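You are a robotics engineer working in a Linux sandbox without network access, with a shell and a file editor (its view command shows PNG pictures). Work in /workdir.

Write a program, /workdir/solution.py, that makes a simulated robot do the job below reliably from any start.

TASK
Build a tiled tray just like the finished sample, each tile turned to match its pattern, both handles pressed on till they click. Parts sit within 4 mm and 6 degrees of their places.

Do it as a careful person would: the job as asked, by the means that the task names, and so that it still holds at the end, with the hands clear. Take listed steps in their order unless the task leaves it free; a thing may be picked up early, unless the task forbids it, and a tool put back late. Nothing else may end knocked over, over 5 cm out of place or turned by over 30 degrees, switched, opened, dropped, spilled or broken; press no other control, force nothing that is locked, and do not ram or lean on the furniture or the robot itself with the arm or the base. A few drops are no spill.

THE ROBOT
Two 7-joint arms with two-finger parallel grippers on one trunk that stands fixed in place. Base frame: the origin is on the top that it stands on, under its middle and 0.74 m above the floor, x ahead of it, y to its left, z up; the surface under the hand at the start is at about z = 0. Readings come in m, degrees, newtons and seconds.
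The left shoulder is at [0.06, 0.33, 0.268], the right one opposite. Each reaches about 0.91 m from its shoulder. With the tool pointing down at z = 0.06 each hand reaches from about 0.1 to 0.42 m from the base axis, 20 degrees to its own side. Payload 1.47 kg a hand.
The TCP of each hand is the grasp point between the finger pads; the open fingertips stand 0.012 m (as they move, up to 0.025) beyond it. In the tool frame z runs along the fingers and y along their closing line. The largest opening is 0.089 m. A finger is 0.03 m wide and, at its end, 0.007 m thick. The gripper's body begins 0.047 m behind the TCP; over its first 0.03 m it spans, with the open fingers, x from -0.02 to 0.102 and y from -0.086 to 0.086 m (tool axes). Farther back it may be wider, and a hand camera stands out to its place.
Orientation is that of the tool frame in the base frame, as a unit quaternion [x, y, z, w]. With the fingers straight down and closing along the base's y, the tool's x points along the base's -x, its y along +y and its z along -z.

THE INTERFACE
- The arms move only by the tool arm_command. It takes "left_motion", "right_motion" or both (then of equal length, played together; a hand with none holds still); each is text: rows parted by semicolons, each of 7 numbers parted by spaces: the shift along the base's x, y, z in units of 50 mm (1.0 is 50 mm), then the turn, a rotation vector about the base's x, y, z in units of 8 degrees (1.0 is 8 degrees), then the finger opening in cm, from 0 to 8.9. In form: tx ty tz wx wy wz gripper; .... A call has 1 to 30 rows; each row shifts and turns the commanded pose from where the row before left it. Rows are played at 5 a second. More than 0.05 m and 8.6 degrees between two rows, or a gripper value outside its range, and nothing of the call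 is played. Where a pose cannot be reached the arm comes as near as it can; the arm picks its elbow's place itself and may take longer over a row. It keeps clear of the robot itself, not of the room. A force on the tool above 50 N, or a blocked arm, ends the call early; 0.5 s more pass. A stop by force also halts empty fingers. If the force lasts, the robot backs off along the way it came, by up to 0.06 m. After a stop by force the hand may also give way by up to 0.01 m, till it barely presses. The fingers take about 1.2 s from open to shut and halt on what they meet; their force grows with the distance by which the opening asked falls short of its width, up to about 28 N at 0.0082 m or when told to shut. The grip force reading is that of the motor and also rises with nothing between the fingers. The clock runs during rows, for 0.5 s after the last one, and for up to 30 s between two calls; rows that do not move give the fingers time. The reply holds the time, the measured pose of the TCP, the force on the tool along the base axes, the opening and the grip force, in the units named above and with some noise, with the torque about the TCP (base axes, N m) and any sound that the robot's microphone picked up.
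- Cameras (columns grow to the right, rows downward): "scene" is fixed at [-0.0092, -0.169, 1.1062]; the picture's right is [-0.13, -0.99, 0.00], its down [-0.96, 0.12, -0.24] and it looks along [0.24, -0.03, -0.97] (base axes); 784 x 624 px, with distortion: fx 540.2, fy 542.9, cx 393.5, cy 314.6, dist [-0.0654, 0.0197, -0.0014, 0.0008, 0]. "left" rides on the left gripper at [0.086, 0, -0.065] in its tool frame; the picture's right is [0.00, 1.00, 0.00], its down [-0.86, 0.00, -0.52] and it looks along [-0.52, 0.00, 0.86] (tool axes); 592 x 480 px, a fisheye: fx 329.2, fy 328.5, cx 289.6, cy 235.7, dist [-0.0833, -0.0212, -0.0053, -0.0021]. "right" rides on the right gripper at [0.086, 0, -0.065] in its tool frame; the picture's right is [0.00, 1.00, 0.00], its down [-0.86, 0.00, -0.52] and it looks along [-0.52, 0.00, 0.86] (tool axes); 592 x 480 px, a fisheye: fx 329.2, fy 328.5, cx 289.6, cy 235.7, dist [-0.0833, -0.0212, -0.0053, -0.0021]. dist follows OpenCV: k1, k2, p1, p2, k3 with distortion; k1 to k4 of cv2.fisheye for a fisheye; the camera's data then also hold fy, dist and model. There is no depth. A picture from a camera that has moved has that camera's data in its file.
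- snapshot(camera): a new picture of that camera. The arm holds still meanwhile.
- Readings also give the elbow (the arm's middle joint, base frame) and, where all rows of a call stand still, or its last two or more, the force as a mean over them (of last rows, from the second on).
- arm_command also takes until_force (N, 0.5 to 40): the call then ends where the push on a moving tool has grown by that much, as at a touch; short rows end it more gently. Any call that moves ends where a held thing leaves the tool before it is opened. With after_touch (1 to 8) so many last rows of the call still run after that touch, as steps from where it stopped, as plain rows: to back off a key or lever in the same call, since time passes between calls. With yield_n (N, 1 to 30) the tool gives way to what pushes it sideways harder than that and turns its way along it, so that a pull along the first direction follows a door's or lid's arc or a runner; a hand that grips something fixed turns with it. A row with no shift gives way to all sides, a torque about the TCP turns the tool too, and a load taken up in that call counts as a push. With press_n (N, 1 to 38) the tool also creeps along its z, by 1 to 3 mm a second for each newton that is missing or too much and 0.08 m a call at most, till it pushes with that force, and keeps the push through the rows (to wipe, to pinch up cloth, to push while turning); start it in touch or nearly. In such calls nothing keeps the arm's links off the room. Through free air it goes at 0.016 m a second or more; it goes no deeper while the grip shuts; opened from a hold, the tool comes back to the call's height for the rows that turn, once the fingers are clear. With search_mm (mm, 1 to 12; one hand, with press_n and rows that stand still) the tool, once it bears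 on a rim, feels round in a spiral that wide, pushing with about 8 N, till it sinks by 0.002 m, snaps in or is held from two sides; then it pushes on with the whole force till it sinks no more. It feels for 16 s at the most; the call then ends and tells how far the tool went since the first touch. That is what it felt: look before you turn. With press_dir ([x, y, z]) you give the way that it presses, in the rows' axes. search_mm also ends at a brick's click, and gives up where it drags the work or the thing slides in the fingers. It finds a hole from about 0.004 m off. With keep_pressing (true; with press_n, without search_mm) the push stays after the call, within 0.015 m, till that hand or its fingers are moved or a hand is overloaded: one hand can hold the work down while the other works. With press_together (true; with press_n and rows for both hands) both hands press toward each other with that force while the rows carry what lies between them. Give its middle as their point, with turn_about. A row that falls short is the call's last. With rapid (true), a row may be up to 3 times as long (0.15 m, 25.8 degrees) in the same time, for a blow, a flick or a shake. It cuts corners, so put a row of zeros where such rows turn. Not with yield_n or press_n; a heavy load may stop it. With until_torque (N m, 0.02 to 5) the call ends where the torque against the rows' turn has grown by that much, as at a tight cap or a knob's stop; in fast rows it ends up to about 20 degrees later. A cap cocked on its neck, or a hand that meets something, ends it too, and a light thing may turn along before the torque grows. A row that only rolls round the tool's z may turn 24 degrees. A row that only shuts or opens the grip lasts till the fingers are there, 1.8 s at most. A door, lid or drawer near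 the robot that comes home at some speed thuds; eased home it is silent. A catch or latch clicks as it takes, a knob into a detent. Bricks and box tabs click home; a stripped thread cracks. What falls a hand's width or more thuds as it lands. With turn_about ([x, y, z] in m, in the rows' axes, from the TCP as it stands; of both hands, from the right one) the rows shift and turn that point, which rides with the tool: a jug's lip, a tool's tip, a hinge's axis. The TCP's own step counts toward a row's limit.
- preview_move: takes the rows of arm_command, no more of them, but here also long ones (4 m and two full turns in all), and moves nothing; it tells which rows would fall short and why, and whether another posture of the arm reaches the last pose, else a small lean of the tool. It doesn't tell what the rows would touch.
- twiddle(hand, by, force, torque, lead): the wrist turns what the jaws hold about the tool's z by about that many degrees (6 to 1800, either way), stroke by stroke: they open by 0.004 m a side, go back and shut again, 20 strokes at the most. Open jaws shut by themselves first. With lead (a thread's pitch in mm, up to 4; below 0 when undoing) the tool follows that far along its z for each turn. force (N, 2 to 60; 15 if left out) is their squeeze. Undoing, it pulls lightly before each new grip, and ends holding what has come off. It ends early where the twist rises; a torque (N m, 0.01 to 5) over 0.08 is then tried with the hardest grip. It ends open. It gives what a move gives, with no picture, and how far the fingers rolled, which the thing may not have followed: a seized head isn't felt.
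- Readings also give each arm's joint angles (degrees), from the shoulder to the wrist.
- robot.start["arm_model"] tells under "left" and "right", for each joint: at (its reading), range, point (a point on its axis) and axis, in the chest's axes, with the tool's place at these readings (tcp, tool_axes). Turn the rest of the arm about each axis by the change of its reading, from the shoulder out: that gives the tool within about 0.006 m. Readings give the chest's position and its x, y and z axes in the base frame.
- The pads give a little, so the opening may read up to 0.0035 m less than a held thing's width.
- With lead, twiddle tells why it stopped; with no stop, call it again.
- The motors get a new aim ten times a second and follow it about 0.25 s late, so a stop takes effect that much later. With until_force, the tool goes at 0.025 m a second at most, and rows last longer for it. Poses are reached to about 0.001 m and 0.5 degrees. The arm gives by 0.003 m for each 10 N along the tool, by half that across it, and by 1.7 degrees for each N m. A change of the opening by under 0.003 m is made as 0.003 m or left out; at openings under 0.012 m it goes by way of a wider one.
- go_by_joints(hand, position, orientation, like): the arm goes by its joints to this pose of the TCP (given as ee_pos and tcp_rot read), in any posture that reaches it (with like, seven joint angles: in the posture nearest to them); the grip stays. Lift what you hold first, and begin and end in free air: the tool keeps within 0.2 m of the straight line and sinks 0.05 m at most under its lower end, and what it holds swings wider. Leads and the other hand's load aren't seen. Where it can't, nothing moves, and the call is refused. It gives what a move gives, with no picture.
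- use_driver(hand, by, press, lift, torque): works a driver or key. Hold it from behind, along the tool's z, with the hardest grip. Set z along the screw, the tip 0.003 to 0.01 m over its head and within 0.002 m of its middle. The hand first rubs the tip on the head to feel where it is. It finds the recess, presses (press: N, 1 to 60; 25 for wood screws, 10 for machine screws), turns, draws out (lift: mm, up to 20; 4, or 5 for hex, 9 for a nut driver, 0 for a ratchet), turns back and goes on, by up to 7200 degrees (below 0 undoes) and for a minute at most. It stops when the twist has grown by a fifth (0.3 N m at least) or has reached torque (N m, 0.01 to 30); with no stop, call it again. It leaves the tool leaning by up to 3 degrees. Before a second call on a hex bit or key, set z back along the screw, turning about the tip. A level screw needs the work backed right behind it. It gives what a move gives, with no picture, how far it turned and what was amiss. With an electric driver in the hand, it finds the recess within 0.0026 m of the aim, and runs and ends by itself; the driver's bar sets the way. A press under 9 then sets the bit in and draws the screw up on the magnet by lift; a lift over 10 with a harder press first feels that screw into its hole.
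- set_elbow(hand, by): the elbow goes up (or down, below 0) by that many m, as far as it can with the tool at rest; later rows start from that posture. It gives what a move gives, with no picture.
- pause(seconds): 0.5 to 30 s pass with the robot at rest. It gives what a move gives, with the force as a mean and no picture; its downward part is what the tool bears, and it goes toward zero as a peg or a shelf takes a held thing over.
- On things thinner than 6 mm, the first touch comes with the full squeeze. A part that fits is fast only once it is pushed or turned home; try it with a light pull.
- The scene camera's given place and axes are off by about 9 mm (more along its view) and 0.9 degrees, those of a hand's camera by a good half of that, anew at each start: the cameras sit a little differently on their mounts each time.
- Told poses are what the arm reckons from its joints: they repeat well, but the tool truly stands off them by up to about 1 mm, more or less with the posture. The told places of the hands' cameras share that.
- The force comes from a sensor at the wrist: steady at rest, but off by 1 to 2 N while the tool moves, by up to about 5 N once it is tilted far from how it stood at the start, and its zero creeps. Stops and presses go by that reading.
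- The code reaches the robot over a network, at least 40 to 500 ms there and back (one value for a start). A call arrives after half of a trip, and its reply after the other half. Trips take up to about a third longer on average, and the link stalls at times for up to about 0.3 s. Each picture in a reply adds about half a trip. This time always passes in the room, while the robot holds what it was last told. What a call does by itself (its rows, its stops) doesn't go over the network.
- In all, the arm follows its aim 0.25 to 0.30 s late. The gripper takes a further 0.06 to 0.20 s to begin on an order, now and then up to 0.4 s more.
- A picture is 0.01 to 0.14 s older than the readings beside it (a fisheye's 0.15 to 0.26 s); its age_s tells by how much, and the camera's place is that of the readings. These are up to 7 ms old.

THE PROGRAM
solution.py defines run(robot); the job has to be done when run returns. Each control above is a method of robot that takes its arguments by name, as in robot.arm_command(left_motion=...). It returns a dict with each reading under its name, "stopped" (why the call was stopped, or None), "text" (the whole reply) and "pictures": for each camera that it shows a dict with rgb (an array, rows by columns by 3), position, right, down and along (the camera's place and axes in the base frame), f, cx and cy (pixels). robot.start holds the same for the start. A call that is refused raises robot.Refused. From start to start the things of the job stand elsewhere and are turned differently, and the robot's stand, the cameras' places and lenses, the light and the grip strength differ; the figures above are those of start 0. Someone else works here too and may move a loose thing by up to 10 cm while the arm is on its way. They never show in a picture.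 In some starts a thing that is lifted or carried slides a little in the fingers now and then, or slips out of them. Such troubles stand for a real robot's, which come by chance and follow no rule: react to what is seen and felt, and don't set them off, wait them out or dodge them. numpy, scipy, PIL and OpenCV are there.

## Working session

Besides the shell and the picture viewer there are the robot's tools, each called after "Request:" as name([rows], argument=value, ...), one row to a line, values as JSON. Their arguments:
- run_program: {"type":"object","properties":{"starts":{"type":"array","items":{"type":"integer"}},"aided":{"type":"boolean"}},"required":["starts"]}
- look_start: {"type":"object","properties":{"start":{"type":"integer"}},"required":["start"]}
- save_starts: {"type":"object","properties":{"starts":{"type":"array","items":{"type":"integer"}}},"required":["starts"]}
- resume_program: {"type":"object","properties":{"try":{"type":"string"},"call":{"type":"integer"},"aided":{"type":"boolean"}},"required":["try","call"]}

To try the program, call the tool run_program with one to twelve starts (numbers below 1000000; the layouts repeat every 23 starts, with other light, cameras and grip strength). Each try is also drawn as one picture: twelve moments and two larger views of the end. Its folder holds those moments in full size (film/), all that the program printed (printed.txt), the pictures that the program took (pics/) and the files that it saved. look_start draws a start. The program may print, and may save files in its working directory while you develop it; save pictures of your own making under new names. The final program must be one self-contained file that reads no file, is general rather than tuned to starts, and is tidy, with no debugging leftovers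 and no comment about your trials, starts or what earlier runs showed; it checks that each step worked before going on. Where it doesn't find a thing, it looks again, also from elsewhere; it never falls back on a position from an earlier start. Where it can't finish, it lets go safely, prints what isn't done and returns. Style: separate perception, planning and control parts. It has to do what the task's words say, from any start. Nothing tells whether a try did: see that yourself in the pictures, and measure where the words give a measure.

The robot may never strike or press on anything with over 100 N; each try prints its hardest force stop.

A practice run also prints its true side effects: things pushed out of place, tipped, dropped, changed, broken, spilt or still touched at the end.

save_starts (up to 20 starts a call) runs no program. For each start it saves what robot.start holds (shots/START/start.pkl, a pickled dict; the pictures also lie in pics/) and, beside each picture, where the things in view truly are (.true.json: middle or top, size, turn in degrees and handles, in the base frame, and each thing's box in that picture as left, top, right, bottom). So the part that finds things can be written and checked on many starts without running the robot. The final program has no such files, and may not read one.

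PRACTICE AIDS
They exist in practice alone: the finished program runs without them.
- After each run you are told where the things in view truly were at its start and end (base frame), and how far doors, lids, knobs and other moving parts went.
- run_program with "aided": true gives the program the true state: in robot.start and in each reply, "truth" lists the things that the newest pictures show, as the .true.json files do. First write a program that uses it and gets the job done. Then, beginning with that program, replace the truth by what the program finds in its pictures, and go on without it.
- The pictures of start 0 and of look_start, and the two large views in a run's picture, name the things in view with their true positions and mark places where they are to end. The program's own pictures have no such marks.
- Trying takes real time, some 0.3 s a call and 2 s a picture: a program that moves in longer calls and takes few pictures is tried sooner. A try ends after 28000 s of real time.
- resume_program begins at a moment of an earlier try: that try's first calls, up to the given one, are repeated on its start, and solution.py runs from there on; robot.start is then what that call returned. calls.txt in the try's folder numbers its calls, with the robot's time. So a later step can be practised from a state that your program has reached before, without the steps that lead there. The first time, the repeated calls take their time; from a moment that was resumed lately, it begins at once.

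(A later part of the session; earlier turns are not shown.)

```bash
cd /workdir && ls && wc -l src/*.py && cat build.sh && cat src/a_base.py src/b_parts.py
```

```text
__pycache__
build.sh
cal4.pkl
cam0.py
cams.pkl
dev.py
exp1.py
exp2.py
k0.py
k1.py
k2.py
lay.py
ld.py
mkworld.py
mock.py
mont.py
montage.py
o1.txt
o2.txt
pics
pins.py
pp.pkl
proto.py
replay.py
runs
sample.pkl
shots
solution.py
src
src_008
src_009
start0
t1.py
t10.py
t11.py
t12.py
t13.py
t14.py
t15.py
t16.py
t17.py
t18.py
t19.py
t2.py
t20.py
t21.py
t22.py
t23.py
t24.py
t25.py
t26.py
t27.py
t28.py
t29.py
t29b.py
t3.py
t30.py
t31.py
t32.py
t33.py
t34.py
t35.py
t36.py
t37.py
t38.py
t39.py
t4.py
t40.py
t41.py
t42.py
t43.py
t44.py
t45.py
t46.py
t47.py
t48.py
t49.py
t5.py
t6.py
t7.py
t8.py
tb.sh
view
worlds.pkl
x1.py
x2.py
x3.py
x4.py
xlib.py
   193 src/a_base.py
   133 src/b_parts.py
   216 src/c_see.py
   242 src/c_shape.py
   285 src/d_arm.py
   250 src/e_plan.py
   128 src/f_hand.py
   226 src/g_cell.py
   354 src/h_build.py
  2027 total
#!/bin/bash
# usage: build.sh [extra files...]  -> solution.py
cd /workdir; cat src/[a-h]_*.py "$@" > solution.py; python -m py_compile solution.py && wc -l solution.py
"""Builds the tiled tray: long rails, twelve tiles, short rails, two handles.

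The file has five parts: geometry, what is known of the parts, perception, planning and control.
Lengths are in metres and angles in radians unless a name says otherwise. Poses are 4 x 4 matrices.
"""
import functools
import itertools

import cv2
import numpy as np
from numpy.linalg import inv as inverse
from scipy.optimize import least_squares
from scipy.sparse.csgraph import dijkstra
from scipy.spatial.transform import Rotation

# ======================================================================================
# Geometry
# ======================================================================================

MM = 0.001
DEG = np.pi / 180
X, Y, Z = np.eye(3)


def pose(position=(0, 0, 0), rotvec=(0, 0, 0)):
    matrix = np.eye(4)
    matrix[:3, :3] = cv2.Rodrigues(np.array(rotvec, float))[0]
    matrix[:3, 3] = position
    return matrix


def shift(x=0.0, y=0.0, z=0.0):
    return pose((x, y, z))


def turn(axis, angle):
    return pose(rotvec=axis * angle)


def flat_pose(x, y, z, yaw):
    return pose((x, y, z), (0, 0, yaw))


def apply(matrix, points):
    return np.asarray(points, float) @ matrix[:3, :3].T + matrix[:3, 3]


def rotvec_of(matrix):
    return Rotation.from_matrix(matrix[:3, :3]).as_rotvec()


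def yaw_of(matrix):
    return np.arctan2(matrix[1, 0], matrix[0, 0])


def tilt_of(matrix):
    return np.arccos(np.clip(matrix[2, 2], -1, 1))


def wrap(angle, period=2 * np.pi):
    return (angle + period / 2) % period - period / 2


def norm(vectors):
    return np.linalg.norm(vectors, axis=-1)


def unit(vectors):
    return vectors / np.maximum(norm(vectors), 1e-12)[..., None]


def gap_between(a, b):
    """Distance and angle from pose a to pose b."""
    return norm(a[:3, 3] - b[:3, 3]), norm(rotvec_of(inverse(a) @ b))


def blend(a, b, share):
    """The pose that lies that share of the straight way from a to b."""
    result = pose(rotvec=share * rotvec_of(b @ inverse(a))) @ a
    result[:3, 3] = a[:3, 3] + share * (b[:3, 3] - a[:3, 3])
    return result


def tool_pose(position, yaw, pitch=0.0):
    """Tool pointing down with its camera facing along yaw; pitch turns the camera's gaze downward."""
    return pose(position, (0, 0, yaw)) @ turn(Y, pitch + np.pi)


def grid(xs, ys, z=0.0):
    return np.stack(np.broadcast_arrays(np.asarray(xs)[:, None], np.asarray(ys)[None, :], z), -1)


def rotations(axis, angles):
    cross = np.cross(np.eye(3), axis)
    angles = np.asarray(angles)[..., None, None]
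    return np.eye(3) + np.sin(angles) * cross + (1 - np.cos(angles)) * cross @ cross


def rotate(matrices, vectors):
    return (matrices @ np.asarray(vectors)[..., None])[..., 0]


def unrotate(matrices, vectors):
    return rotate(np.swapaxes(matrices, -1, -2), vectors)


def dot(a, b):
    return np.sum(a * b, -1)


def angle_about(axis, a, b):
    """The turn about an axis that takes a toward b."""
    return np.arctan2(dot(axis, np.cross(a, b)), dot(a, b) - dot(a, axis) * dot(b, axis))


def angles_giving(axis, a, b, product):
    """Both turns of a about an axis after which its dot product with b is as asked (nan if none)."""
    along = dot(a, axis) * dot(b, axis)
    with np.errstate(invalid="ignore", divide="ignore"):
        spread = np.arccos((product - along) / (norm(np.cross(axis, a)) * norm(np.cross(axis, b))))
    return angle_about(axis, a, b) + spread, angle_about(axis, a, b) - spread


def beads(radius, *corners, step=0.04):
    """Spheres (x, y, z, radius) strung along a polyline."""
    corners = np.array(corners, float)
    lines = [np.linspace(a, b, int(norm(b - a) / step) + 1, endpoint=False) for a, b in zip(corners, corners[1:])]
    centres = np.vstack(lines + [corners[-1:]])
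    return np.c_[centres, np.full(len(centres), radius)]


def moved_spheres(matrix, spheres):
    return np.c_[apply(matrix, spheres[:, :3]), spheres[:, 3]]


class Solid:
    """A convex prism: a counter-clockwise outline in the xy plane of a frame, drawn out along its z."""

    def __init__(self, frame, outline, length):
        outline = np.array(outline, float)
        count = len(outline)
        low, high = (apply(frame, np.c_[outline, np.full(count, z)]) for z in (-length / 2, length / 2))
        this, after = np.arange(count), np.roll(np.arange(count), -1)
        self.frame, self.half = frame, np.append(abs(outline).max(0), length / 2)
        self.corners = np.vstack([low, high])
        self.normals = np.vstack([unit(np.cross(low[after] - low, frame[:3, 2])), -frame[:3, 2], frame[:3, 2]])
        self.offsets = dot(self.normals, np.vstack([low, low[:1], high[:1]]))
        self.edges = np.stack([np.vstack([low[after], low, high]), np.vstack([high[after], low[after], high[after]])], 1)
        self.faces = np.c_[np.tile(this, 3), np.r_[after, np.full(count, count), np.full(count, count + 1)]]

    def outline(self, eye):
        """The edges that bound the solid as seen from an eye, and the outward normals of their planes of sight."""
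        facing = self.normals @ eye > self.offsets
        edges = self.edges[facing[self.faces[:, 0]] != facing[self.faces[:, 1]]]
        outward = unit(np.cross(edges[:, 0] - eye, edges[:, 1] - eye))
        return edges, outward * np.sign(outward @ (eye - self.frame[:3, 3]))[:, None]

    def overlaps(self, eye, points):
        """Whether the lines of sight through points meet the solid."""
        return ((points - eye) @ self.outline(eye)[1].T < 0).all(-1)

    def hides(self, eye, points):
        facing = self.normals @ eye > self.offsets
        behind = (points @ self.normals[facing].T < self.offsets[facing] - 0.3 * MM).all(-1)
        return behind & self.overlaps(eye, points) & facing.any()


def block(xs, ys, zs, frame=np.eye(4)):
    """A box from its extents in mm."""
    centre, size = np.mean([xs, ys, zs], 1) * MM, np.ptp([xs, ys, zs], axis=1) * MM
    return Solid(frame @ shift(*centre), np.array([(1, 1), (-1, 1), (-1, -1), (1, -1)]) * size[:2] / 2, size[2])


def circle(x, y, radius, count=16):
    angles = np.arange(count) * 2 * np.pi / count
    return np.c_[x + radius * np.cos(angles), y + radius * np.sin(angles)]


def rod(a, b, diameter):
    """A round bar between two points with the same y, in mm."""
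    a, b = np.array(a) * MM, np.array(b) * MM
    frame = pose((a + b) / 2, Y * np.arctan2(b[0] - a[0], b[2] - a[2]))
    return Solid(frame, circle(0, 0, 1.01 * diameter * MM / 2), norm(b - a))


def box_gaps(points, frames, halves):
    """Signed distances from points [..., 3] to boxes: [..., boxes]."""
    axes = frames[:, :3, :3]
    local = (points @ axes.transpose(1, 0, 2).reshape(3, -1)).reshape(*points.shape[:-1], -1, 3)
    beyond = abs(local - unrotate(axes, frames[:, :3, 3])) - halves
    return norm(np.maximum(beyond, 0)) + np.minimum(beyond.max(-1), 0)


# ======================================================================================
# The parts, the finished tray, the gripper and the bench
# ======================================================================================

BLUE, GOLD, WHITE, RED = (.04, .12, .62), (.92, .66, .14), (.92, .92, .88), (.78, .16, .08)
GREEN, ORANGE, YELLOW = (.13, .42, .17), (.88, .45, .08), (.95, .80, .22)


def petal(x, y, degrees, start, end, half_width):
    outline = [(start + (end - start) * s, half_width * w)
               for s, w in ((0, 0), (.53, 1), (.84, .85), (1, 0), (.84, -.85), (.53, -1))]
    return np.array(outline) @ rotations(Z, degrees * DEG)[:2, :2].T + (x, y)


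def stripe(x0, x1, y0=-30, y1=30):
    return np.array([(x0, y0), (x1, y0), (x1, y1), (x0, y1)], float)


def corner_pattern():
    shapes = [(BLUE, stripe(-30, 30)), (GOLD, stripe(13.4, 16.5, -30, 16.5)), (GOLD, stripe(-30, 16.5, 13.4, 16.5))]
    for degrees in (192.75, 225, 257.25):
        shapes += [(WHITE, petal(13, 13, degrees, 5.4, 39, 5.8)), (GOLD, petal(13, 13, degrees, 14.9, 30.8, 2.5))]
    return shapes + [(RED, circle(12.5, 12.5, 6, 48))]


def border_pattern():
    shapes = [(WHITE, stripe(-30, 30)), (GOLD, stripe(13.3, 30)), (BLUE, stripe(16.55, 30)),
              (GREEN, stripe(-11, 9.9, -.42, .42))]
    shapes += [(GREEN, petal(9.9, 0, 180 + degrees, 3.4, 24.75, 3.75)) for degrees in (-66, -33, 33, 66)]
    shapes += [(RED, circle(-14.05 + y, -x, 2.87, 48)) for x, y in circle(0, 0, 4.48, 5)]
    return shapes + [(GOLD, circle(-14.05, 0, 2.47, 48))]


def flower_pattern():
    shapes = [(WHITE, stripe(-30, 30)), (YELLOW, circle(25.2, 0, 49, 96)), (ORANGE, petal(25.2, 0, 180, 8.4, 44.2, 5.3))]
    for degrees, length, half_width in ((25, 38, 4.7), (50, 28.9, 3.8), (75, 25.9, 3.6)):
        shapes += [(ORANGE, petal(25.2, 0, 180 + side * degrees, 8.4, length, half_width)) for side in (1, -1)]
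    return shapes + [(colour, circle(25.2, 0, radius, 48)) for colour, radius in ((BLUE, 13), (WHITE, 7.8), (RED, 4.1))]


def painted(shapes):
    """A tile's face at two pixels a millimetre, indexed [x, y]."""
    face = np.zeros((500, 500, 3), np.float32)
    for colour, outline in shapes:
        cv2.fillPoly(face, [np.round(((outline[:, ::-1] + 25) * 10 - 0.5) * 16).astype(np.int32)], colour, shift=4)
    return cv2.resize(face, (100, 100), interpolation=cv2.INTER_AREA)


class Kind:
    """The shape and look of a sort of part, in its own frame: x along it, z up as it sits in the tray."""

    def __init__(self, name, colour, plain, shiny=(), face=None):
        self.name, self.colour, self.face = name, colour, face
        self.plain, self.solids = plain, [*plain, *shiny]
        self.corners = np.vstack([solid.corners for solid in self.solids])
        self.length, self.width, self.height = np.ptp(self.corners, axis=0)


class Part:
    def __init__(self, kind, placement):
        self.kind, self.pose = kind, placement

    def corners(self):
        return apply(self.pose, self.kind.corners)

    def resting(self, height=0.0):
        """The same part with its lowest point at a height."""
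        return Part(self.kind, shift(z=height - self.corners()[:, 2].min()) @ self.pose)


def boxes_of(parts):
    solids = [(part.pose @ solid.frame, solid.half) for part in parts for solid in part.kind.solids]
    return tuple(np.array(column) for column in zip(*solids))


def rail_kind(name, length, tongue):
    end = length / 2
    return Kind(name, "dark wood", [block((17 - end, end - 17), (-8, 8), (-10, 10)), block((-end, end), (-8, 8), tongue)])


def handle_kind():
    solids = [rod((-53, 0, 0), (53, 0, 0), 10.5)]
    for side in (1, -1):
        solids += [rod((side * x0, 0, -z0), (side * x1, 0, -z1), diameter) for x0, z0, x1, z1, diameter in (
            (51.7, -0.2, 80.6, 8.8, 10.5), (78.5, 7.5, 85, 14, 10.5), (84.5, 12, 84.5, 25, 10.5), (84.5, 24, 84.5, 40, 16))]
    return Kind("handle", "black", solids)


TILE_BLOCK = block((-25, 25), (-25, 25), (-9, 0))
CORNER, BORDER, FLOWER = TILES = [Kind(name, "glaze", [TILE_BLOCK], face=painted(shapes)) for name, shapes in (
    ("corner tile", corner_pattern()), ("border tile", border_pattern()), ("flower tile", flower_pattern()))]
LONG_RAIL, SHORT_RAIL = RAILS = rail_kind("long rail", 235, (-10, 0)), rail_kind("short rail", 185, (0, 10))
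HANDLE = handle_kind()
PIN_PLACES = [(x, y) for x in (109.5, -109.5) for y in (84.5, -84.5)]
PIN_TOP = 31 * MM
BOARD = Kind("tray bottom", "light wood", [block((-117.5, 117.5), (-92.5, 92.5), (-8, 0))],
             [rod((x, y, 0), (x, y, PIN_TOP / MM), 5) for x, y in PIN_PLACES])
TILE_ON_RACK = 17 * MM


def fingertip(opening):
    """How far the fingertips stand beyond the TCP: the fingers swing on links."""
    return np.sqrt(0.055 ** 2 - (opening / 2 - 0.009) ** 2) - 0.0293


def gripper_kind(opening):
    """The gripper in the tool frame, a little enlarged: what it hides from its camera."""
    tip, half = fingertip(opening) / MM, opening / 2 / MM
    solids = [block((-30, 44), (-46, 46), (-150, -41))]
    for side in (1, -1):
        solids += [block((-17, 17), side * np.array([half - 1.5, half + out]), (tip - back, tip - front))
                   for out, front, back in ((10, -2, 20), (14, 12, 45), (26, 34, 60), (44, 48, 90))]
    return Kind("gripper", "black", solids)


# The bench, in a frame under the middle of the tile rack's width.
RACK_X = 0.33
BENCH_TOP = np.array([(-0.1, -0.865), (0.74, 0.17)])
RACK = Kind("rack", "light wood", [block((168, 490), (y - 16, y + 16), (0, 8)) for y in (-86, 0, 86)]
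            + [block((325, 334), (-86, 86), (0, 8))])
SAMPLE = shift(0.606, -0.295, 0.1225) @ turn(Y, -55 * DEG) @ turn(Z, 90 * DEG)
FIXTURES = Kind("fixtures", "", [
    block((765, 1000), (-1200, 1500), (0, 1500)),    # back wall
    block((-600, 1000), (-1200, -890), (0, 1500)),   # side wall
    block((518, 690), (-432, -158), (0, 44)),        # the sample's stand
    block((-119, 119), (-94, 94), (-60, 21), SAMPLE),
    *(block((x - 8, x + 8), (-half, half), (20, top), SAMPLE) for x in (109.5, -109.5) for half, top in ((92, 54), (60, 66))),
    block((160, 480), (180, 500), (0, 55)),          # a board with food
    block((100, 750), (500, 1500), (0, 170)),        # a pot and more beside it
    block((560, 750), (380, 1500), (0, 300))])       # a sign
PEDESTALS = Kind("arm bases and mast", "", [rod((x, y, 0), (x, y, height), diameter) for x, y, height, diameter in (
    (60, 330, 330, 100), (60, -330, 330, 100), (0, 0, 110, 100))])
```

```bash
cd /workdir && cat src/c_see.py
```

```text
# ======================================================================================
# Perception: pictures, tiles and the cameras' mounts
# ======================================================================================

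NOMINAL_MOUNT = shift(.08625, 0, -.0647) @ turn(Y, -31.13 * DEG) @ turn(Z, 90 * DEG)
TILE_GRID = grid(np.arange(100) - 49.5, np.arange(100) - 49.5) * 0.5 * MM


class Camera:
    """What is learnt of a hand's camera: how it sits on the tool, and the colour in which it shows the bench."""

    def __init__(self):
        self.mount = NOMINAL_MOUNT
        self.white = np.ones(3, np.float32)
        self.calibrated = False


class View:
    """A picture of a hand's fisheye camera, with the pose of the tool when it was taken."""

    def __init__(self, picture, camera, position, opening):
        self.picture, self.camera, self.focal = picture, camera, picture["f"]
        self.rgb = picture["rgb"].astype(np.float32) / 255
        axes = Rotation.from_matrix(np.array([picture["right"], picture["down"], picture["along"]]).T).as_matrix()
        self.tool = shift(*position)
        self.tool[:3, :3] = axes @ NOMINAL_MOUNT[:3, :3].T
        self.gripper = Part(gripper_kind(opening), self.tool)

    @property
    def eye(self):
        return (self.tool @ self.camera.mount)[:3, 3]

    def project(self, points, mount=None):
        local = apply(inverse(self.tool @ (self.camera.mount if mount is None else mount)), points)
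        radius = norm(local[..., :2]) + 1e-12
        angle = np.minimum(np.arctan2(radius, local[..., 2]), 1.2)
        scale = angle * np.polyval([*self.picture["dist"][::-1], 1], angle ** 2) / radius
        lens = self.picture
        return local[..., :2] * scale[..., None] * (lens["f"], lens["fy"]) + (lens["cx"], lens["cy"])

    def colours_at(self, pixels):
        """Colours at a 2-D array of pixels, relative to the bench's colour."""
        rgb = cv2.remap(self.rgb, np.float32(pixels), None, cv2.INTER_LINEAR, borderMode=cv2.BORDER_REPLICATE)
        return rgb / self.camera.white

    def colours(self, points):
        return self.colours_at(self.project(points))

    def sees(self, points, others=()):
        """Whether points lie in the picture, hidden neither by the gripper nor by other parts."""
        pixels = self.project(points)
        height, width = self.rgb.shape[:2]
        seen = ((pixels > 4) & (pixels < (width - 5, height - 5))).all(-1)
        seen &= norm(pixels - (self.picture["cx"], self.picture["cy"])) < 0.87 * self.focal
        for part in (self.gripper, *others):
            if seen.any():
                seen[seen] = ~hidden_by(part, self.eye, points[seen])
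        return seen


def hidden_by(part, eye, points):
    eye, points = apply(inverse(part.pose), eye), apply(inverse(part.pose), points)
    low, high = np.minimum(points.min(0), eye), np.maximum(points.max(0), eye)
    hidden = np.zeros(len(points), bool)
    for solid in part.kind.solids:
        if (solid.corners.min(0) < high).all() and (solid.corners.max(0) > low).all():
            hidden |= solid.hides(eye, points)
    return hidden


class Doubt:
    """How far a pose may be off: standard deviations along and about the axes of a frame."""

    def __init__(self, shifts_mm, turns_degrees, frame=None):
        self.spread = np.r_[np.array(shifts_mm) * MM, np.array(turns_degrees) * DEG]
        self.frame = frame

    def frame_for(self, part):
        return flat_pose(*part.pose[:3, 3], yaw_of(part.pose)) if self.frame is None else self.frame

    def motions(self, frame, points):
        """How points move for each of the six unknowns, taken in standard deviations: [n, 6, 3]."""
        axes = frame[:3, :3].T
        turns = np.cross(axes, (points - frame[:3, 3])[:, None])
        return np.concatenate([np.broadcast_to(axes, turns.shape), turns], 1) * self.spread[:, None]

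    def change(self, frame, unknowns):
        step = unknowns * self.spread
        return frame @ pose(step[:3], step[3:]) @ inverse(frame)


def flat_doubt(shift_mm, turn_degrees):
    """For a thing that lies level at a known height."""
    return Doubt((shift_mm, shift_mm, 0.4), (0.1, 0.1, turn_degrees))


def fit_tile(view, tile, doubt, others=()):
    """Moves a tile till its pattern matches the picture. Gives the tile and how well it matches."""
    frame, start, placement, unknowns = doubt.frame_for(tile), tile.pose, tile.pose, np.zeros(6)
    for blur in (6, 4, 2.5, 1.5, 1.2, 1.2):
        points = apply(placement, TILE_GRID)
        seen = np.kron(view.sees(points[2::4, 2::4], others), np.ones((4, 4), np.uint8))
        seen = cv2.erode(seen, np.ones((5, 5)), borderValue=0, iterations=2)[::2, ::2] > 0
        if seen.mean() < 0.35 or (view.eye - placement[:3, 3]) @ placement[:3, 2] < 0:
            return tile, 0.0
        pixel = norm(view.eye - placement[:3, 3]) / view.focal / (0.5 * MM)
        face = cv2.GaussianBlur(tile.kind.face, (0, 0), np.hypot(0.9 * pixel, blur), borderType=cv2.BORDER_REPLICATE)
        shown = cv2.GaussianBlur(view.colours(points), (0, 0), blur, borderType=cv2.BORDER_REPLICATE)[::2, ::2][seen]
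        points, expected = points[::2, ::2][seen], face[::2, ::2][seen]
        x, y = TILE_GRID[::2, ::2][seen][:, :2].T * 40
        shading = np.c_[x * 0 + 1, x, y, x * x, x * y, y * y]
        # Glare on the glaze veils the pattern, so its strength may vary over the tile.
        tinted = expected @ np.linalg.lstsq(np.c_[expected, shading], shown, rcond=None)[0][:3]
        terms = np.c_[expected, shading, tinted.mean(1)[:, None] * shading[:, 1:3]]
        solve = np.linalg.pinv(terms)
        tint = solve @ shown
        rest = shown - terms @ tint
        slopes = np.stack([g[::2, ::2][seen] @ tint[:3] for g in np.gradient(face, 0.5 * MM, axis=(0, 1))], 1)
        motions, sight = doubt.motions(frame, points) @ placement[:3, :3], (points - view.eye) @ placement[:3, :3]
        slides = motions[..., :2] - motions[..., 2:] * (sight[:, :2] / sight[:, 2:])[:, None]
        effects = -(slides @ slopes).reshape(len(points), -1)
        effects = (effects - terms @ (solve @ effects)).reshape(-1, 6, 3).transpose(1, 0, 2).reshape(6, -1)
        noise = 40 * rest.var() + 1e-6
        unknowns += np.linalg.solve(effects @ effects.T / noise + np.eye(6), effects @ rest.ravel() / noise - unknowns)
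        placement = doubt.change(frame, unknowns) @ start
    return Part(tile.kind, placement), likeness(shown, expected, shading)


def likeness(shown, expected, shading):
    """The lower of the correlations in brightness and in hue, once smooth shading is taken out of both."""
    mix = np.array([[.33, .33, .33], [.7, -.7, 0], [.4, .4, -.8]]).T
    shown, expected = ((c - shading @ np.linalg.lstsq(shading, c, rcond=None)[0]) @ mix for c in (shown, expected))
    return min(np.sum(a * b) / np.sqrt((np.sum(a * a) + 1e-4 * len(a)) * np.sum(b * b))
               for a, b in ((shown[:, :1], expected[:, :1]), (shown[:, 1:], expected[:, 1:])))


def tile_guesses(view, centre, reach, kinds):
    """Tiles whose pattern roughly shows within reach of a point, at that point's height; the likeliest first."""
    step = 2.5 * MM
    count = int((reach + 0.03) / step)
    fine = (np.arange(-2 * count, 2 * count) + 0.5) * step / 2
    faces = [(kind, quarter, np.ascontiguousarray(np.rot90(cv2.resize(kind.face[5:-5, 5:-5], (18, 18),
              interpolation=cv2.INTER_AREA), quarter))) for kind in kinds for quarter in range(4)]
    guesses = []
    for yaw in np.arange(0, 90, 11.25) * DEG:
        frame = flat_pose(*centre, yaw)
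        plane = view.colours(apply(frame, grid(fine, fine)))
        plane = cv2.resize(plane, None, fx=0.5, fy=0.5, interpolation=cv2.INTER_AREA)
        scores = np.array([cv2.matchTemplate(plane, face, cv2.TM_CCOEFF_NORMED) for _, _, face in faces])
        best = scores.max(0)
        for i, j in np.argwhere((best > 0.45) & (best == cv2.dilate(best, np.ones((9, 9))))):
            kind, quarter, _ = faces[scores[:, i, j].argmax()]
            place = frame @ flat_pose((i + 9 - count) * step, (j + 9 - count) * step, 0, quarter * np.pi / 2)
            if norm(place[:3, 3] - centre) < reach:
                guesses.append((best[i, j], Part(kind, place)))
    return apart([tile for _, tile in sorted(guesses, key=lambda guess: -guess[0])], 0.015)


def apart(parts, distance):
    """The parts that keep a distance from all kept before them."""
    kept = []
    for part in parts:
        if all(norm(part.pose[:2, 3] - other.pose[:2, 3]) > distance for other in kept):
            kept.append(part)
    return kept


GOOD_TILE_MATCH = 0.78


def find_tiles(view, centre, reach, kinds=TILES, doubt=flat_doubt(5, 10), others=()):
    fits = [fit_tile(view, guess, doubt, others) for guess in tile_guesses(view, centre, reach, kinds)]
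    return apart([tile for tile, match in sorted(fits, key=lambda fit: -fit[1]) if match > GOOD_TILE_MATCH], 0.04)


def calibrate(camera, views, centre):
    """Finds the mount for which the tiles about a point of the rack lie in the same places in all views."""
    sightings = []
    for view in views:
        sightings += [(view, tile) for tile in find_tiles(view, centre, 0.17)]
    for _ in range(2):
        tiles = apart([tile for _, tile in sightings], 0.04)
        places = np.array([tile.pose[:3, 3] for tile in tiles])
        owners = [norm(places - tile.pose[:3, 3]).argmin() for _, tile in sightings]
        pixels = [view.project(tile.pose[:3, 3]) for view, tile in sightings]

        def mount_of(unknowns):
            return NOMINAL_MOUNT @ pose(unknowns[:3], unknowns[3:6])

        def misses(unknowns):
            mount = mount_of(unknowns)
            points = np.c_[unknowns[7:].reshape(-1, 2), np.full(len(tiles), TILE_ON_RACK + unknowns[6])]
            seen = {view: view.project(points, mount) for view in views}
            errors = [seen[view][owner] - pixel for (view, _), owner, pixel in zip(sightings, owners, pixels)]
            return np.r_[np.ravel(errors), unknowns[:7] / np.array([.02, .02, .02, .04, .04, .04, .001])]

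        found = least_squares(misses, np.r_[np.zeros(7), places[:, :2].ravel()], x_scale=MM, loss="soft_l1", f_scale=0.4)
        camera.mount = mount_of(found.x)
        errors = norm(found.fun[:-7].reshape(-1, 2))
        places[:, :2], places[:, 2] = found.x[7:].reshape(-1, 2), TILE_ON_RACK
        fits = [(view, *fit_tile(view, Part(tile.kind, flat_pose(*places[owner], yaw_of(tile.pose))), flat_doubt(2, 3)))
                for (view, tile), owner, error in zip(sightings, owners, errors) if error < 3]
        sightings = [(view, tile) for view, tile, match in fits if match > GOOD_TILE_MATCH]
    camera.calibrated = len({view for view, _ in sightings}) >= 4 and len(sightings) >= 12 and np.median(errors) < 0.8


def bench_colour(views):
    """The commonest bright colour of the bench's top."""
    samples = []
    for view in views:
        points = grid(np.arange(0.1, 0.72, 0.01), view.eye[1] + np.arange(-0.3, 0.3, 0.01))
        samples.append((view.colours(points) * view.camera.white)[view.sees(points)])
    samples = np.vstack(samples)
    return np.median(samples[samples.sum(1) > np.quantile(samples.sum(1), 0.45)], axis=0)
```

```bash
cd /workdir && cat src/c_shape.py
```

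```text
# ======================================================================================
# Perception: wooden parts and handles, by their outlines
# ======================================================================================

def colour_level(colour, rgb):
    """Rises by about 1 from the bench into a part of that colour, and is above 0 only within one."""
    redness = np.log((rgb[..., 0] + 0.03) / (rgb[..., 1] + 0.03))
    if colour == "black":
        return np.minimum(np.log(0.36 / (rgb.max(-1) + 0.03)) / 0.6, (0.45 - redness) / 0.12)
    return np.minimum((redness - (0.3 if colour == "dark wood" else 0.12)) / 0.16, 2.2)


def outline_points(view, part, fellows, others):
    """Points on a part's outline that a view shows against something unlike it; its fellows move with it.

    Gives them with their outward normals, with whether the bare bench shows beside them, and with whether
    it would show on both sides if the part and its fellows were not there.
    """
    eye = apply(inverse(part.pose), view.eye)
    edges, normals = (np.concatenate(found) for found in zip(*(solid.outline(eye) for solid in part.kind.plain)))
    spans = norm(unit(edges[:, 0] - eye) - unit(edges[:, 1] - eye)) * view.focal
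    counts = np.ceil((spans - 2.5) / 6).astype(int)
    shares = np.array([(step + 0.5) / count for count in counts for step in range(count)])[:, None]
    edges, normals = np.repeat(edges, counts, 0), np.repeat(normals, counts, 0) @ part.pose[:3, :3].T
    points = apply(part.pose, edges[:, 0] + shares * (edges[:, 1] - edges[:, 0]))
    beside, within = (points + normals * pixels * norm(points - view.eye)[:, None] / view.focal for pixels in (2.5, -3))
    ground, under = (view.eye + (spots - view.eye) * (view.eye[2] + 3 * MM) / np.maximum(view.eye[2] - spots[:, 2:], 0.01)
                     for spots in (beside, within))
    rest = [other for other in fellows + others if other is not part]
    keep = view.sees(beside, rest) & view.sees(ground, [part] + [o for o in rest if o.kind.colour == part.kind.colour])
    on_bench = view.sees(ground[keep], rest)
    return points[keep], normals[keep], on_bench, on_bench & view.sees(under[keep], others)


class Profiles:
    """The pictures across the expected outlines of some parts, from inside to outside.

    Offsets count in pixels, or in strides of a given length where the pixels are finer.
    """

    def __init__(self, views, parts, others, doubt, frame, reach, stride):
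        self.offsets = np.arange(-2 * reach - 9, 2 * reach + 10) / 2
        outlines = [(view, part, *outline_points(view, part, parts, others)) for view in views for part in parts]
        rows = [self._sample(*outline, doubt, frame, stride) for outline in outlines if len(outline[2])]
        self.count = sum(len(row[0]) for row in rows)
        if rows:
            self.effects, self.steps, self.slopes, self.noise, self.weights = (np.concatenate(column) for column in zip(*rows))

    def _sample(self, view, part, points, normals, on_bench, telling, doubt, frame, stride):
        pixels = view.project(points)
        along = unit(view.project(points + 0.1 * MM * np.cross(normals, unit(points - view.eye))) - pixels)
        across = along[:, ::-1] * (1, -1)
        gain = dot(view.project(points + 0.1 * MM * normals) - pixels, across) / (0.1 * MM)
        strides = np.sign(gain) * np.maximum(abs(gain) * stride, 1)
        across, gain = across * strides[:, None], gain / strides
        lines = pixels[:, None] + self.offsets[:, None] * across[:, None]
        rgb = np.mean([view.colours_at(lines + aside * along[:, None]) for aside in (-1.2, 0, 1.2)], 0)
        level = colour_level(part.kind.colour, rgb)
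        if part.kind in RAILS:      # with a sheen on it, dark wood is as pale as light wood
            level[on_bench] = colour_level("light wood", rgb)[on_bench]
        inside, outside = np.roll(level, 4, 1), np.roll(level, -4, 1)
        steps = np.clip(inside - outside, 0, 1) * np.clip(1 + 2 * np.maximum(inside, np.roll(level, 9, 1)), 0, 1)
        steps[:, :9] = steps[:, -4:] = 0
        effects = dot(doubt.motions(frame, points), normals[:, None]) * gain[:, None]
        noise = np.where(normals[:, 2] < -0.05, 2.0, 0.5)   # an edge that faces downward borders on its own shadow
        return effects, steps, norm(np.gradient(rgb ** 2.2, axis=1)), noise, np.where(telling, 1, 0.15)

    def search(self, unknowns, scale):
        """The change of the unknowns, among random ones, that puts most of the outline on a step in colour."""
        tries = np.random.default_rng(0).normal(size=(2500, 6)) * scale * np.linspace(0, 1.6, 2500)[:, None] ** 0.5
        blur = 0.5 + 0.15 * scale * np.sqrt(np.mean(np.sum(self.effects ** 2, 1)))
        steps = cv2.GaussianBlur(self.steps * np.clip(self.slopes / 0.1, 0.1, 1), (0, 1), 2 * blur).ravel()
        width = len(self.offsets)
        columns = np.clip(np.round(2 * tries @ self.effects.T) + width // 2, 0, width - 1).astype(int)
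        support = steps[columns + np.arange(self.count) * width] @ self.leverage().sum(1)
        return tries[np.argmax(support * (1 - 0.01 * np.sum((tries + unknowns) ** 2, 1)))]

    def leverage(self):
        """Each point's share in fixing each of the unknowns that matter."""
        squares = self.effects ** 2
        squares = squares[:, squares.max(0) > 0.15 * np.median(np.sort(squares.max(0))[-3:])] * self.weights[:, None]
        return squares / squares.sum(0)

    def refine(self, unknowns):
        """The change of the unknowns that puts the outline on the sharpest edges nearby."""
        evidence = self.slopes * self.steps * np.exp(-(self.offsets / 3) ** 2)
        rows, peak = np.arange(self.count), np.clip(evidence.argmax(1), 1, len(self.offsets) - 2)
        before, top, after = (self.slopes[rows, peak + k] for k in (-1, 0, 1))
        found = self.offsets[peak] + np.clip((after - before) / (4 * np.maximum(2 * top - before - after, 1e-6)), -.4, .4)
        trust, change = self.weights * self.steps[rows, peak] * np.minimum(top / 0.06, 1) / self.noise ** 2 / 4, np.zeros(6)
        for scale in (4, 2, 1, 1):
            weights = trust / (1 + ((found - self.effects @ change) / (scale * self.noise)) ** 2)
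            weighted = self.effects.T * weights
            change = np.linalg.solve(weighted @ self.effects + np.eye(6), weighted @ found - unknowns)
        return change

    def match(self):
        """The share of the outline that lies on a step in colour, for the unknown that is worst supported."""
        hits = self.steps[:, abs(self.offsets) <= 1].max(1)
        return (hits @ self.leverage()).min()


def fit_outlines(views, parts, doubt, others=()):
    """Moves some parts as one till their outlines match the pictures. Gives the change and how well they match."""
    frame, coarse = doubt.frame_for(parts[0]), 0.7 * MM
    others = [other for other in others if other not in parts]

    def fit(searches):
        unknowns = np.zeros(6)
        for scale, stride in [(scale, coarse) for scale in searches] + [(0, coarse), (0, 0), (0, 0), (None, coarse)]:
            change = doubt.change(frame, unknowns)
            moved = [Part(part.kind, change @ part.pose) for part in parts]
            profiles = Profiles(views, moved, others, doubt, frame, int(50 * (scale or 0)) + 3, stride)
            if profiles.count < 15:
                return np.eye(4), 0.0
            if scale is None:
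                return change, profiles.match()
            unknowns += profiles.search(unknowns, scale) if scale else profiles.refine(unknowns)

    near = fit(())
    if near[1] > 0.88:
        return near
    far = fit((1, 0.7, 0.25))
    return far if far[1] > near[1] + 0.03 else near


def footprint_guesses(views, model, area, others, count):
    """Where a resting part's footprint stands out in its colour, within an area of the bench; the likeliest first."""
    step, half = 3 * MM, 52
    points = grid(*(np.arange(low - half * step, high + half * step, step) for low, high in area.T), model.pose[2, 3])
    shown, seen = 0, 0.2
    for view in views:
        ground = (view.eye + (points - view.eye) * view.eye[2] / (view.eye[2] - model.pose[2, 3]))[..., :2]
        sees = cv2.resize(np.float32(view.sees(points[1::3, 1::3], others)), points.shape[1::-1])
        sees *= ((ground > area[0]) & (ground < area[1])).all(-1)
        shown = shown + sees * np.clip(0.3 + colour_level(model.kind.colour, view.colours(points)), 0, 1)
        seen = seen + sees
    shown = np.float32(shown / seen)
    models, scores = [Part(model.kind, turn(Z, yaw) @ model.pose) for yaw in np.arange(0, 360, 4) * DEG], []
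    for turned in models:
        inside = np.zeros((2 * half + 1, 2 * half + 1), np.float32)
        for solid in turned.kind.plain:
            hull = cv2.convexHull(np.int32((apply(turned.pose, solid.corners)[:, 1::-1] / step + half) * 16))
            cv2.fillConvexPoly(inside, hull, 1, shift=4)
        inside = cv2.erode(inside, np.ones((2, 2)))
        around = cv2.dilate(inside, np.ones((9, 9))) - cv2.dilate(inside, np.ones((5, 5)))
        scores.append(cv2.matchTemplate(shown, inside / inside.sum() - around / around.sum(), cv2.TM_CCORR))
    scores, points = np.array(scores), points[half:-half, half:-half]
    best = scores.max(0)
    peaks = np.argwhere((best > 0.2) & (best == cv2.dilate(best, np.ones((7, 7)))))
    return [Part(model.kind, shift(*points[i, j, :2]) @ models[scores[:, i, j].argmax()].pose)
            for i, j in sorted(peaks, key=lambda peak: -best[tuple(peak)])[:count]]


# ======================================================================================
# Perception: any loose part
# ======================================================================================

ANY_LIE = Doubt((3, 3, 3), (4, 2.5, 2))


def rolls_of(kind):
    """The turns about its length in which a part can rest, the usual ones first."""
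    return np.array((0, 87, -87) if kind is HANDLE else (0, 90, -90, 180) if kind in RAILS else (0,)) * DEG


def good_match(kind):
    return {"glaze": GOOD_TILE_MATCH, "black": 0.6}.get(kind.colour, 0.7)


def fit_part(views, part, doubt, others):
    """Moves a part till it matches the pictures. Gives a new part and how well it matches."""
    others = [other for other in others if other is not part]
    if part.kind in TILES:
        return max((fit_tile(view, part, doubt, others) for view in views), key=lambda fit: fit[1])
    change, match = fit_outlines(views, [part], doubt, others)
    return Part(part.kind, change @ part.pose), match


def levels_under(part, others):
    """The heights of the level tops that a part may rest on."""
    tops = [(other, apply(other.pose, other.kind.plain[0].corners)[:, 2].max())
            for other in others if other.kind in (RACK, BOARD, *TILES)]
    return [0.0] + [top for other, top in tops if box_gaps(np.append(part.pose[:2, 3], top), *boxes_of([other])).min() < 0.015]


def fit_loose(views, part, others):
    """Fits a part in any lie, but takes it to rest flat where that suits the pictures as well."""
    others = [other for other in others if other is not part]
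    free, match = fit_part(views, part, ANY_LIE, others)
    level = flat_pose(*free.pose[:3, 3], yaw_of(free.pose))
    flat = min((Part(part.kind, level @ turn(X, roll)).resting(height)
                for roll in rolls_of(part.kind) for height in levels_under(free, others)),
               key=lambda model: np.ptp(model.corners() - free.corners(), axis=0).max() + gap_between(model.pose, free.pose)[0])
    if abs(flat.corners() - free.corners()).max() < (5 if part.kind in TILES else 10) * MM:
        flat, flat_match = fit_part(views, flat, flat_doubt(2, 1.5), others)
        if flat_match > match - 0.1:
            return flat, flat_match
    return free, match


def find_shapes(views, kind, wanted, area, others):
    """Up to so many rails, handles or bottoms. Unusual lies are tried only if some are still missing."""
    found, rolls = [], rolls_of(kind)
    for tried, height in ((rolls[:2 if kind is HANDLE else 1], 0), (rolls, 0), (rolls, 8 * MM), (rolls, 20 * MM)):
        if len(found) == wanted:
            break
        fits = [fit_loose(views, guess, others + found) if height else fit_part(views, guess, flat_doubt(4, 2.5), others + found)
                for roll in tried
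                for guess in footprint_guesses(views, Part(kind, turn(X, roll)).resting(height), area, others + found, 3 * wanted + 1)]
        for part, match in sorted(fits, key=lambda fit: -fit[1]):
            if match > good_match(kind) + 0.05 and len(found) < wanted and not any(meet(part, other) for other in others + found):
                found.append(part)
    return found


def meet(a, b):
    """Whether two parts would take up the same room."""
    return any(box_gaps(one.pose[None, :3, 3], *boxes_of([other])).min() < MM for one, other in ((a, b), (b, a)))


def all_tiles(views, others):
    """The twelve tiles or as many as the pictures show, wherever they lie."""
    fits, tiles = [], []
    for view in views:
        for guess in tile_guesses(view, np.append(view.eye[:2], TILE_ON_RACK), 0.3, TILES):
            if all(norm(guess.pose[:2, 3] - tile.pose[:2, 3]) > 0.02 for tile, match in fits if match > 0.9):
                rough, match = fit_tile(view, guess, Doubt((5, 5, 4), (3, 3, 10)), others)
                fits += [fit_loose([view], rough, others)] if match > GOOD_TILE_MATCH else []
        tiles = apart([tile for tile, match in sorted(fits, key=lambda fit: -fit[1]) if match > GOOD_TILE_MATCH], 0.03)
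        if len(tiles) >= 12:
            break
    return tiles


def rack_middle(tiles):
    """The y of the middle one of the rack's three slats, from the tiles on them."""
    ys = np.array([tile.pose[1, 3] for tile in tiles])
    slats = np.round((ys - np.median(ys)) / 0.085)
    return np.median(ys - 0.085 * slats)
```

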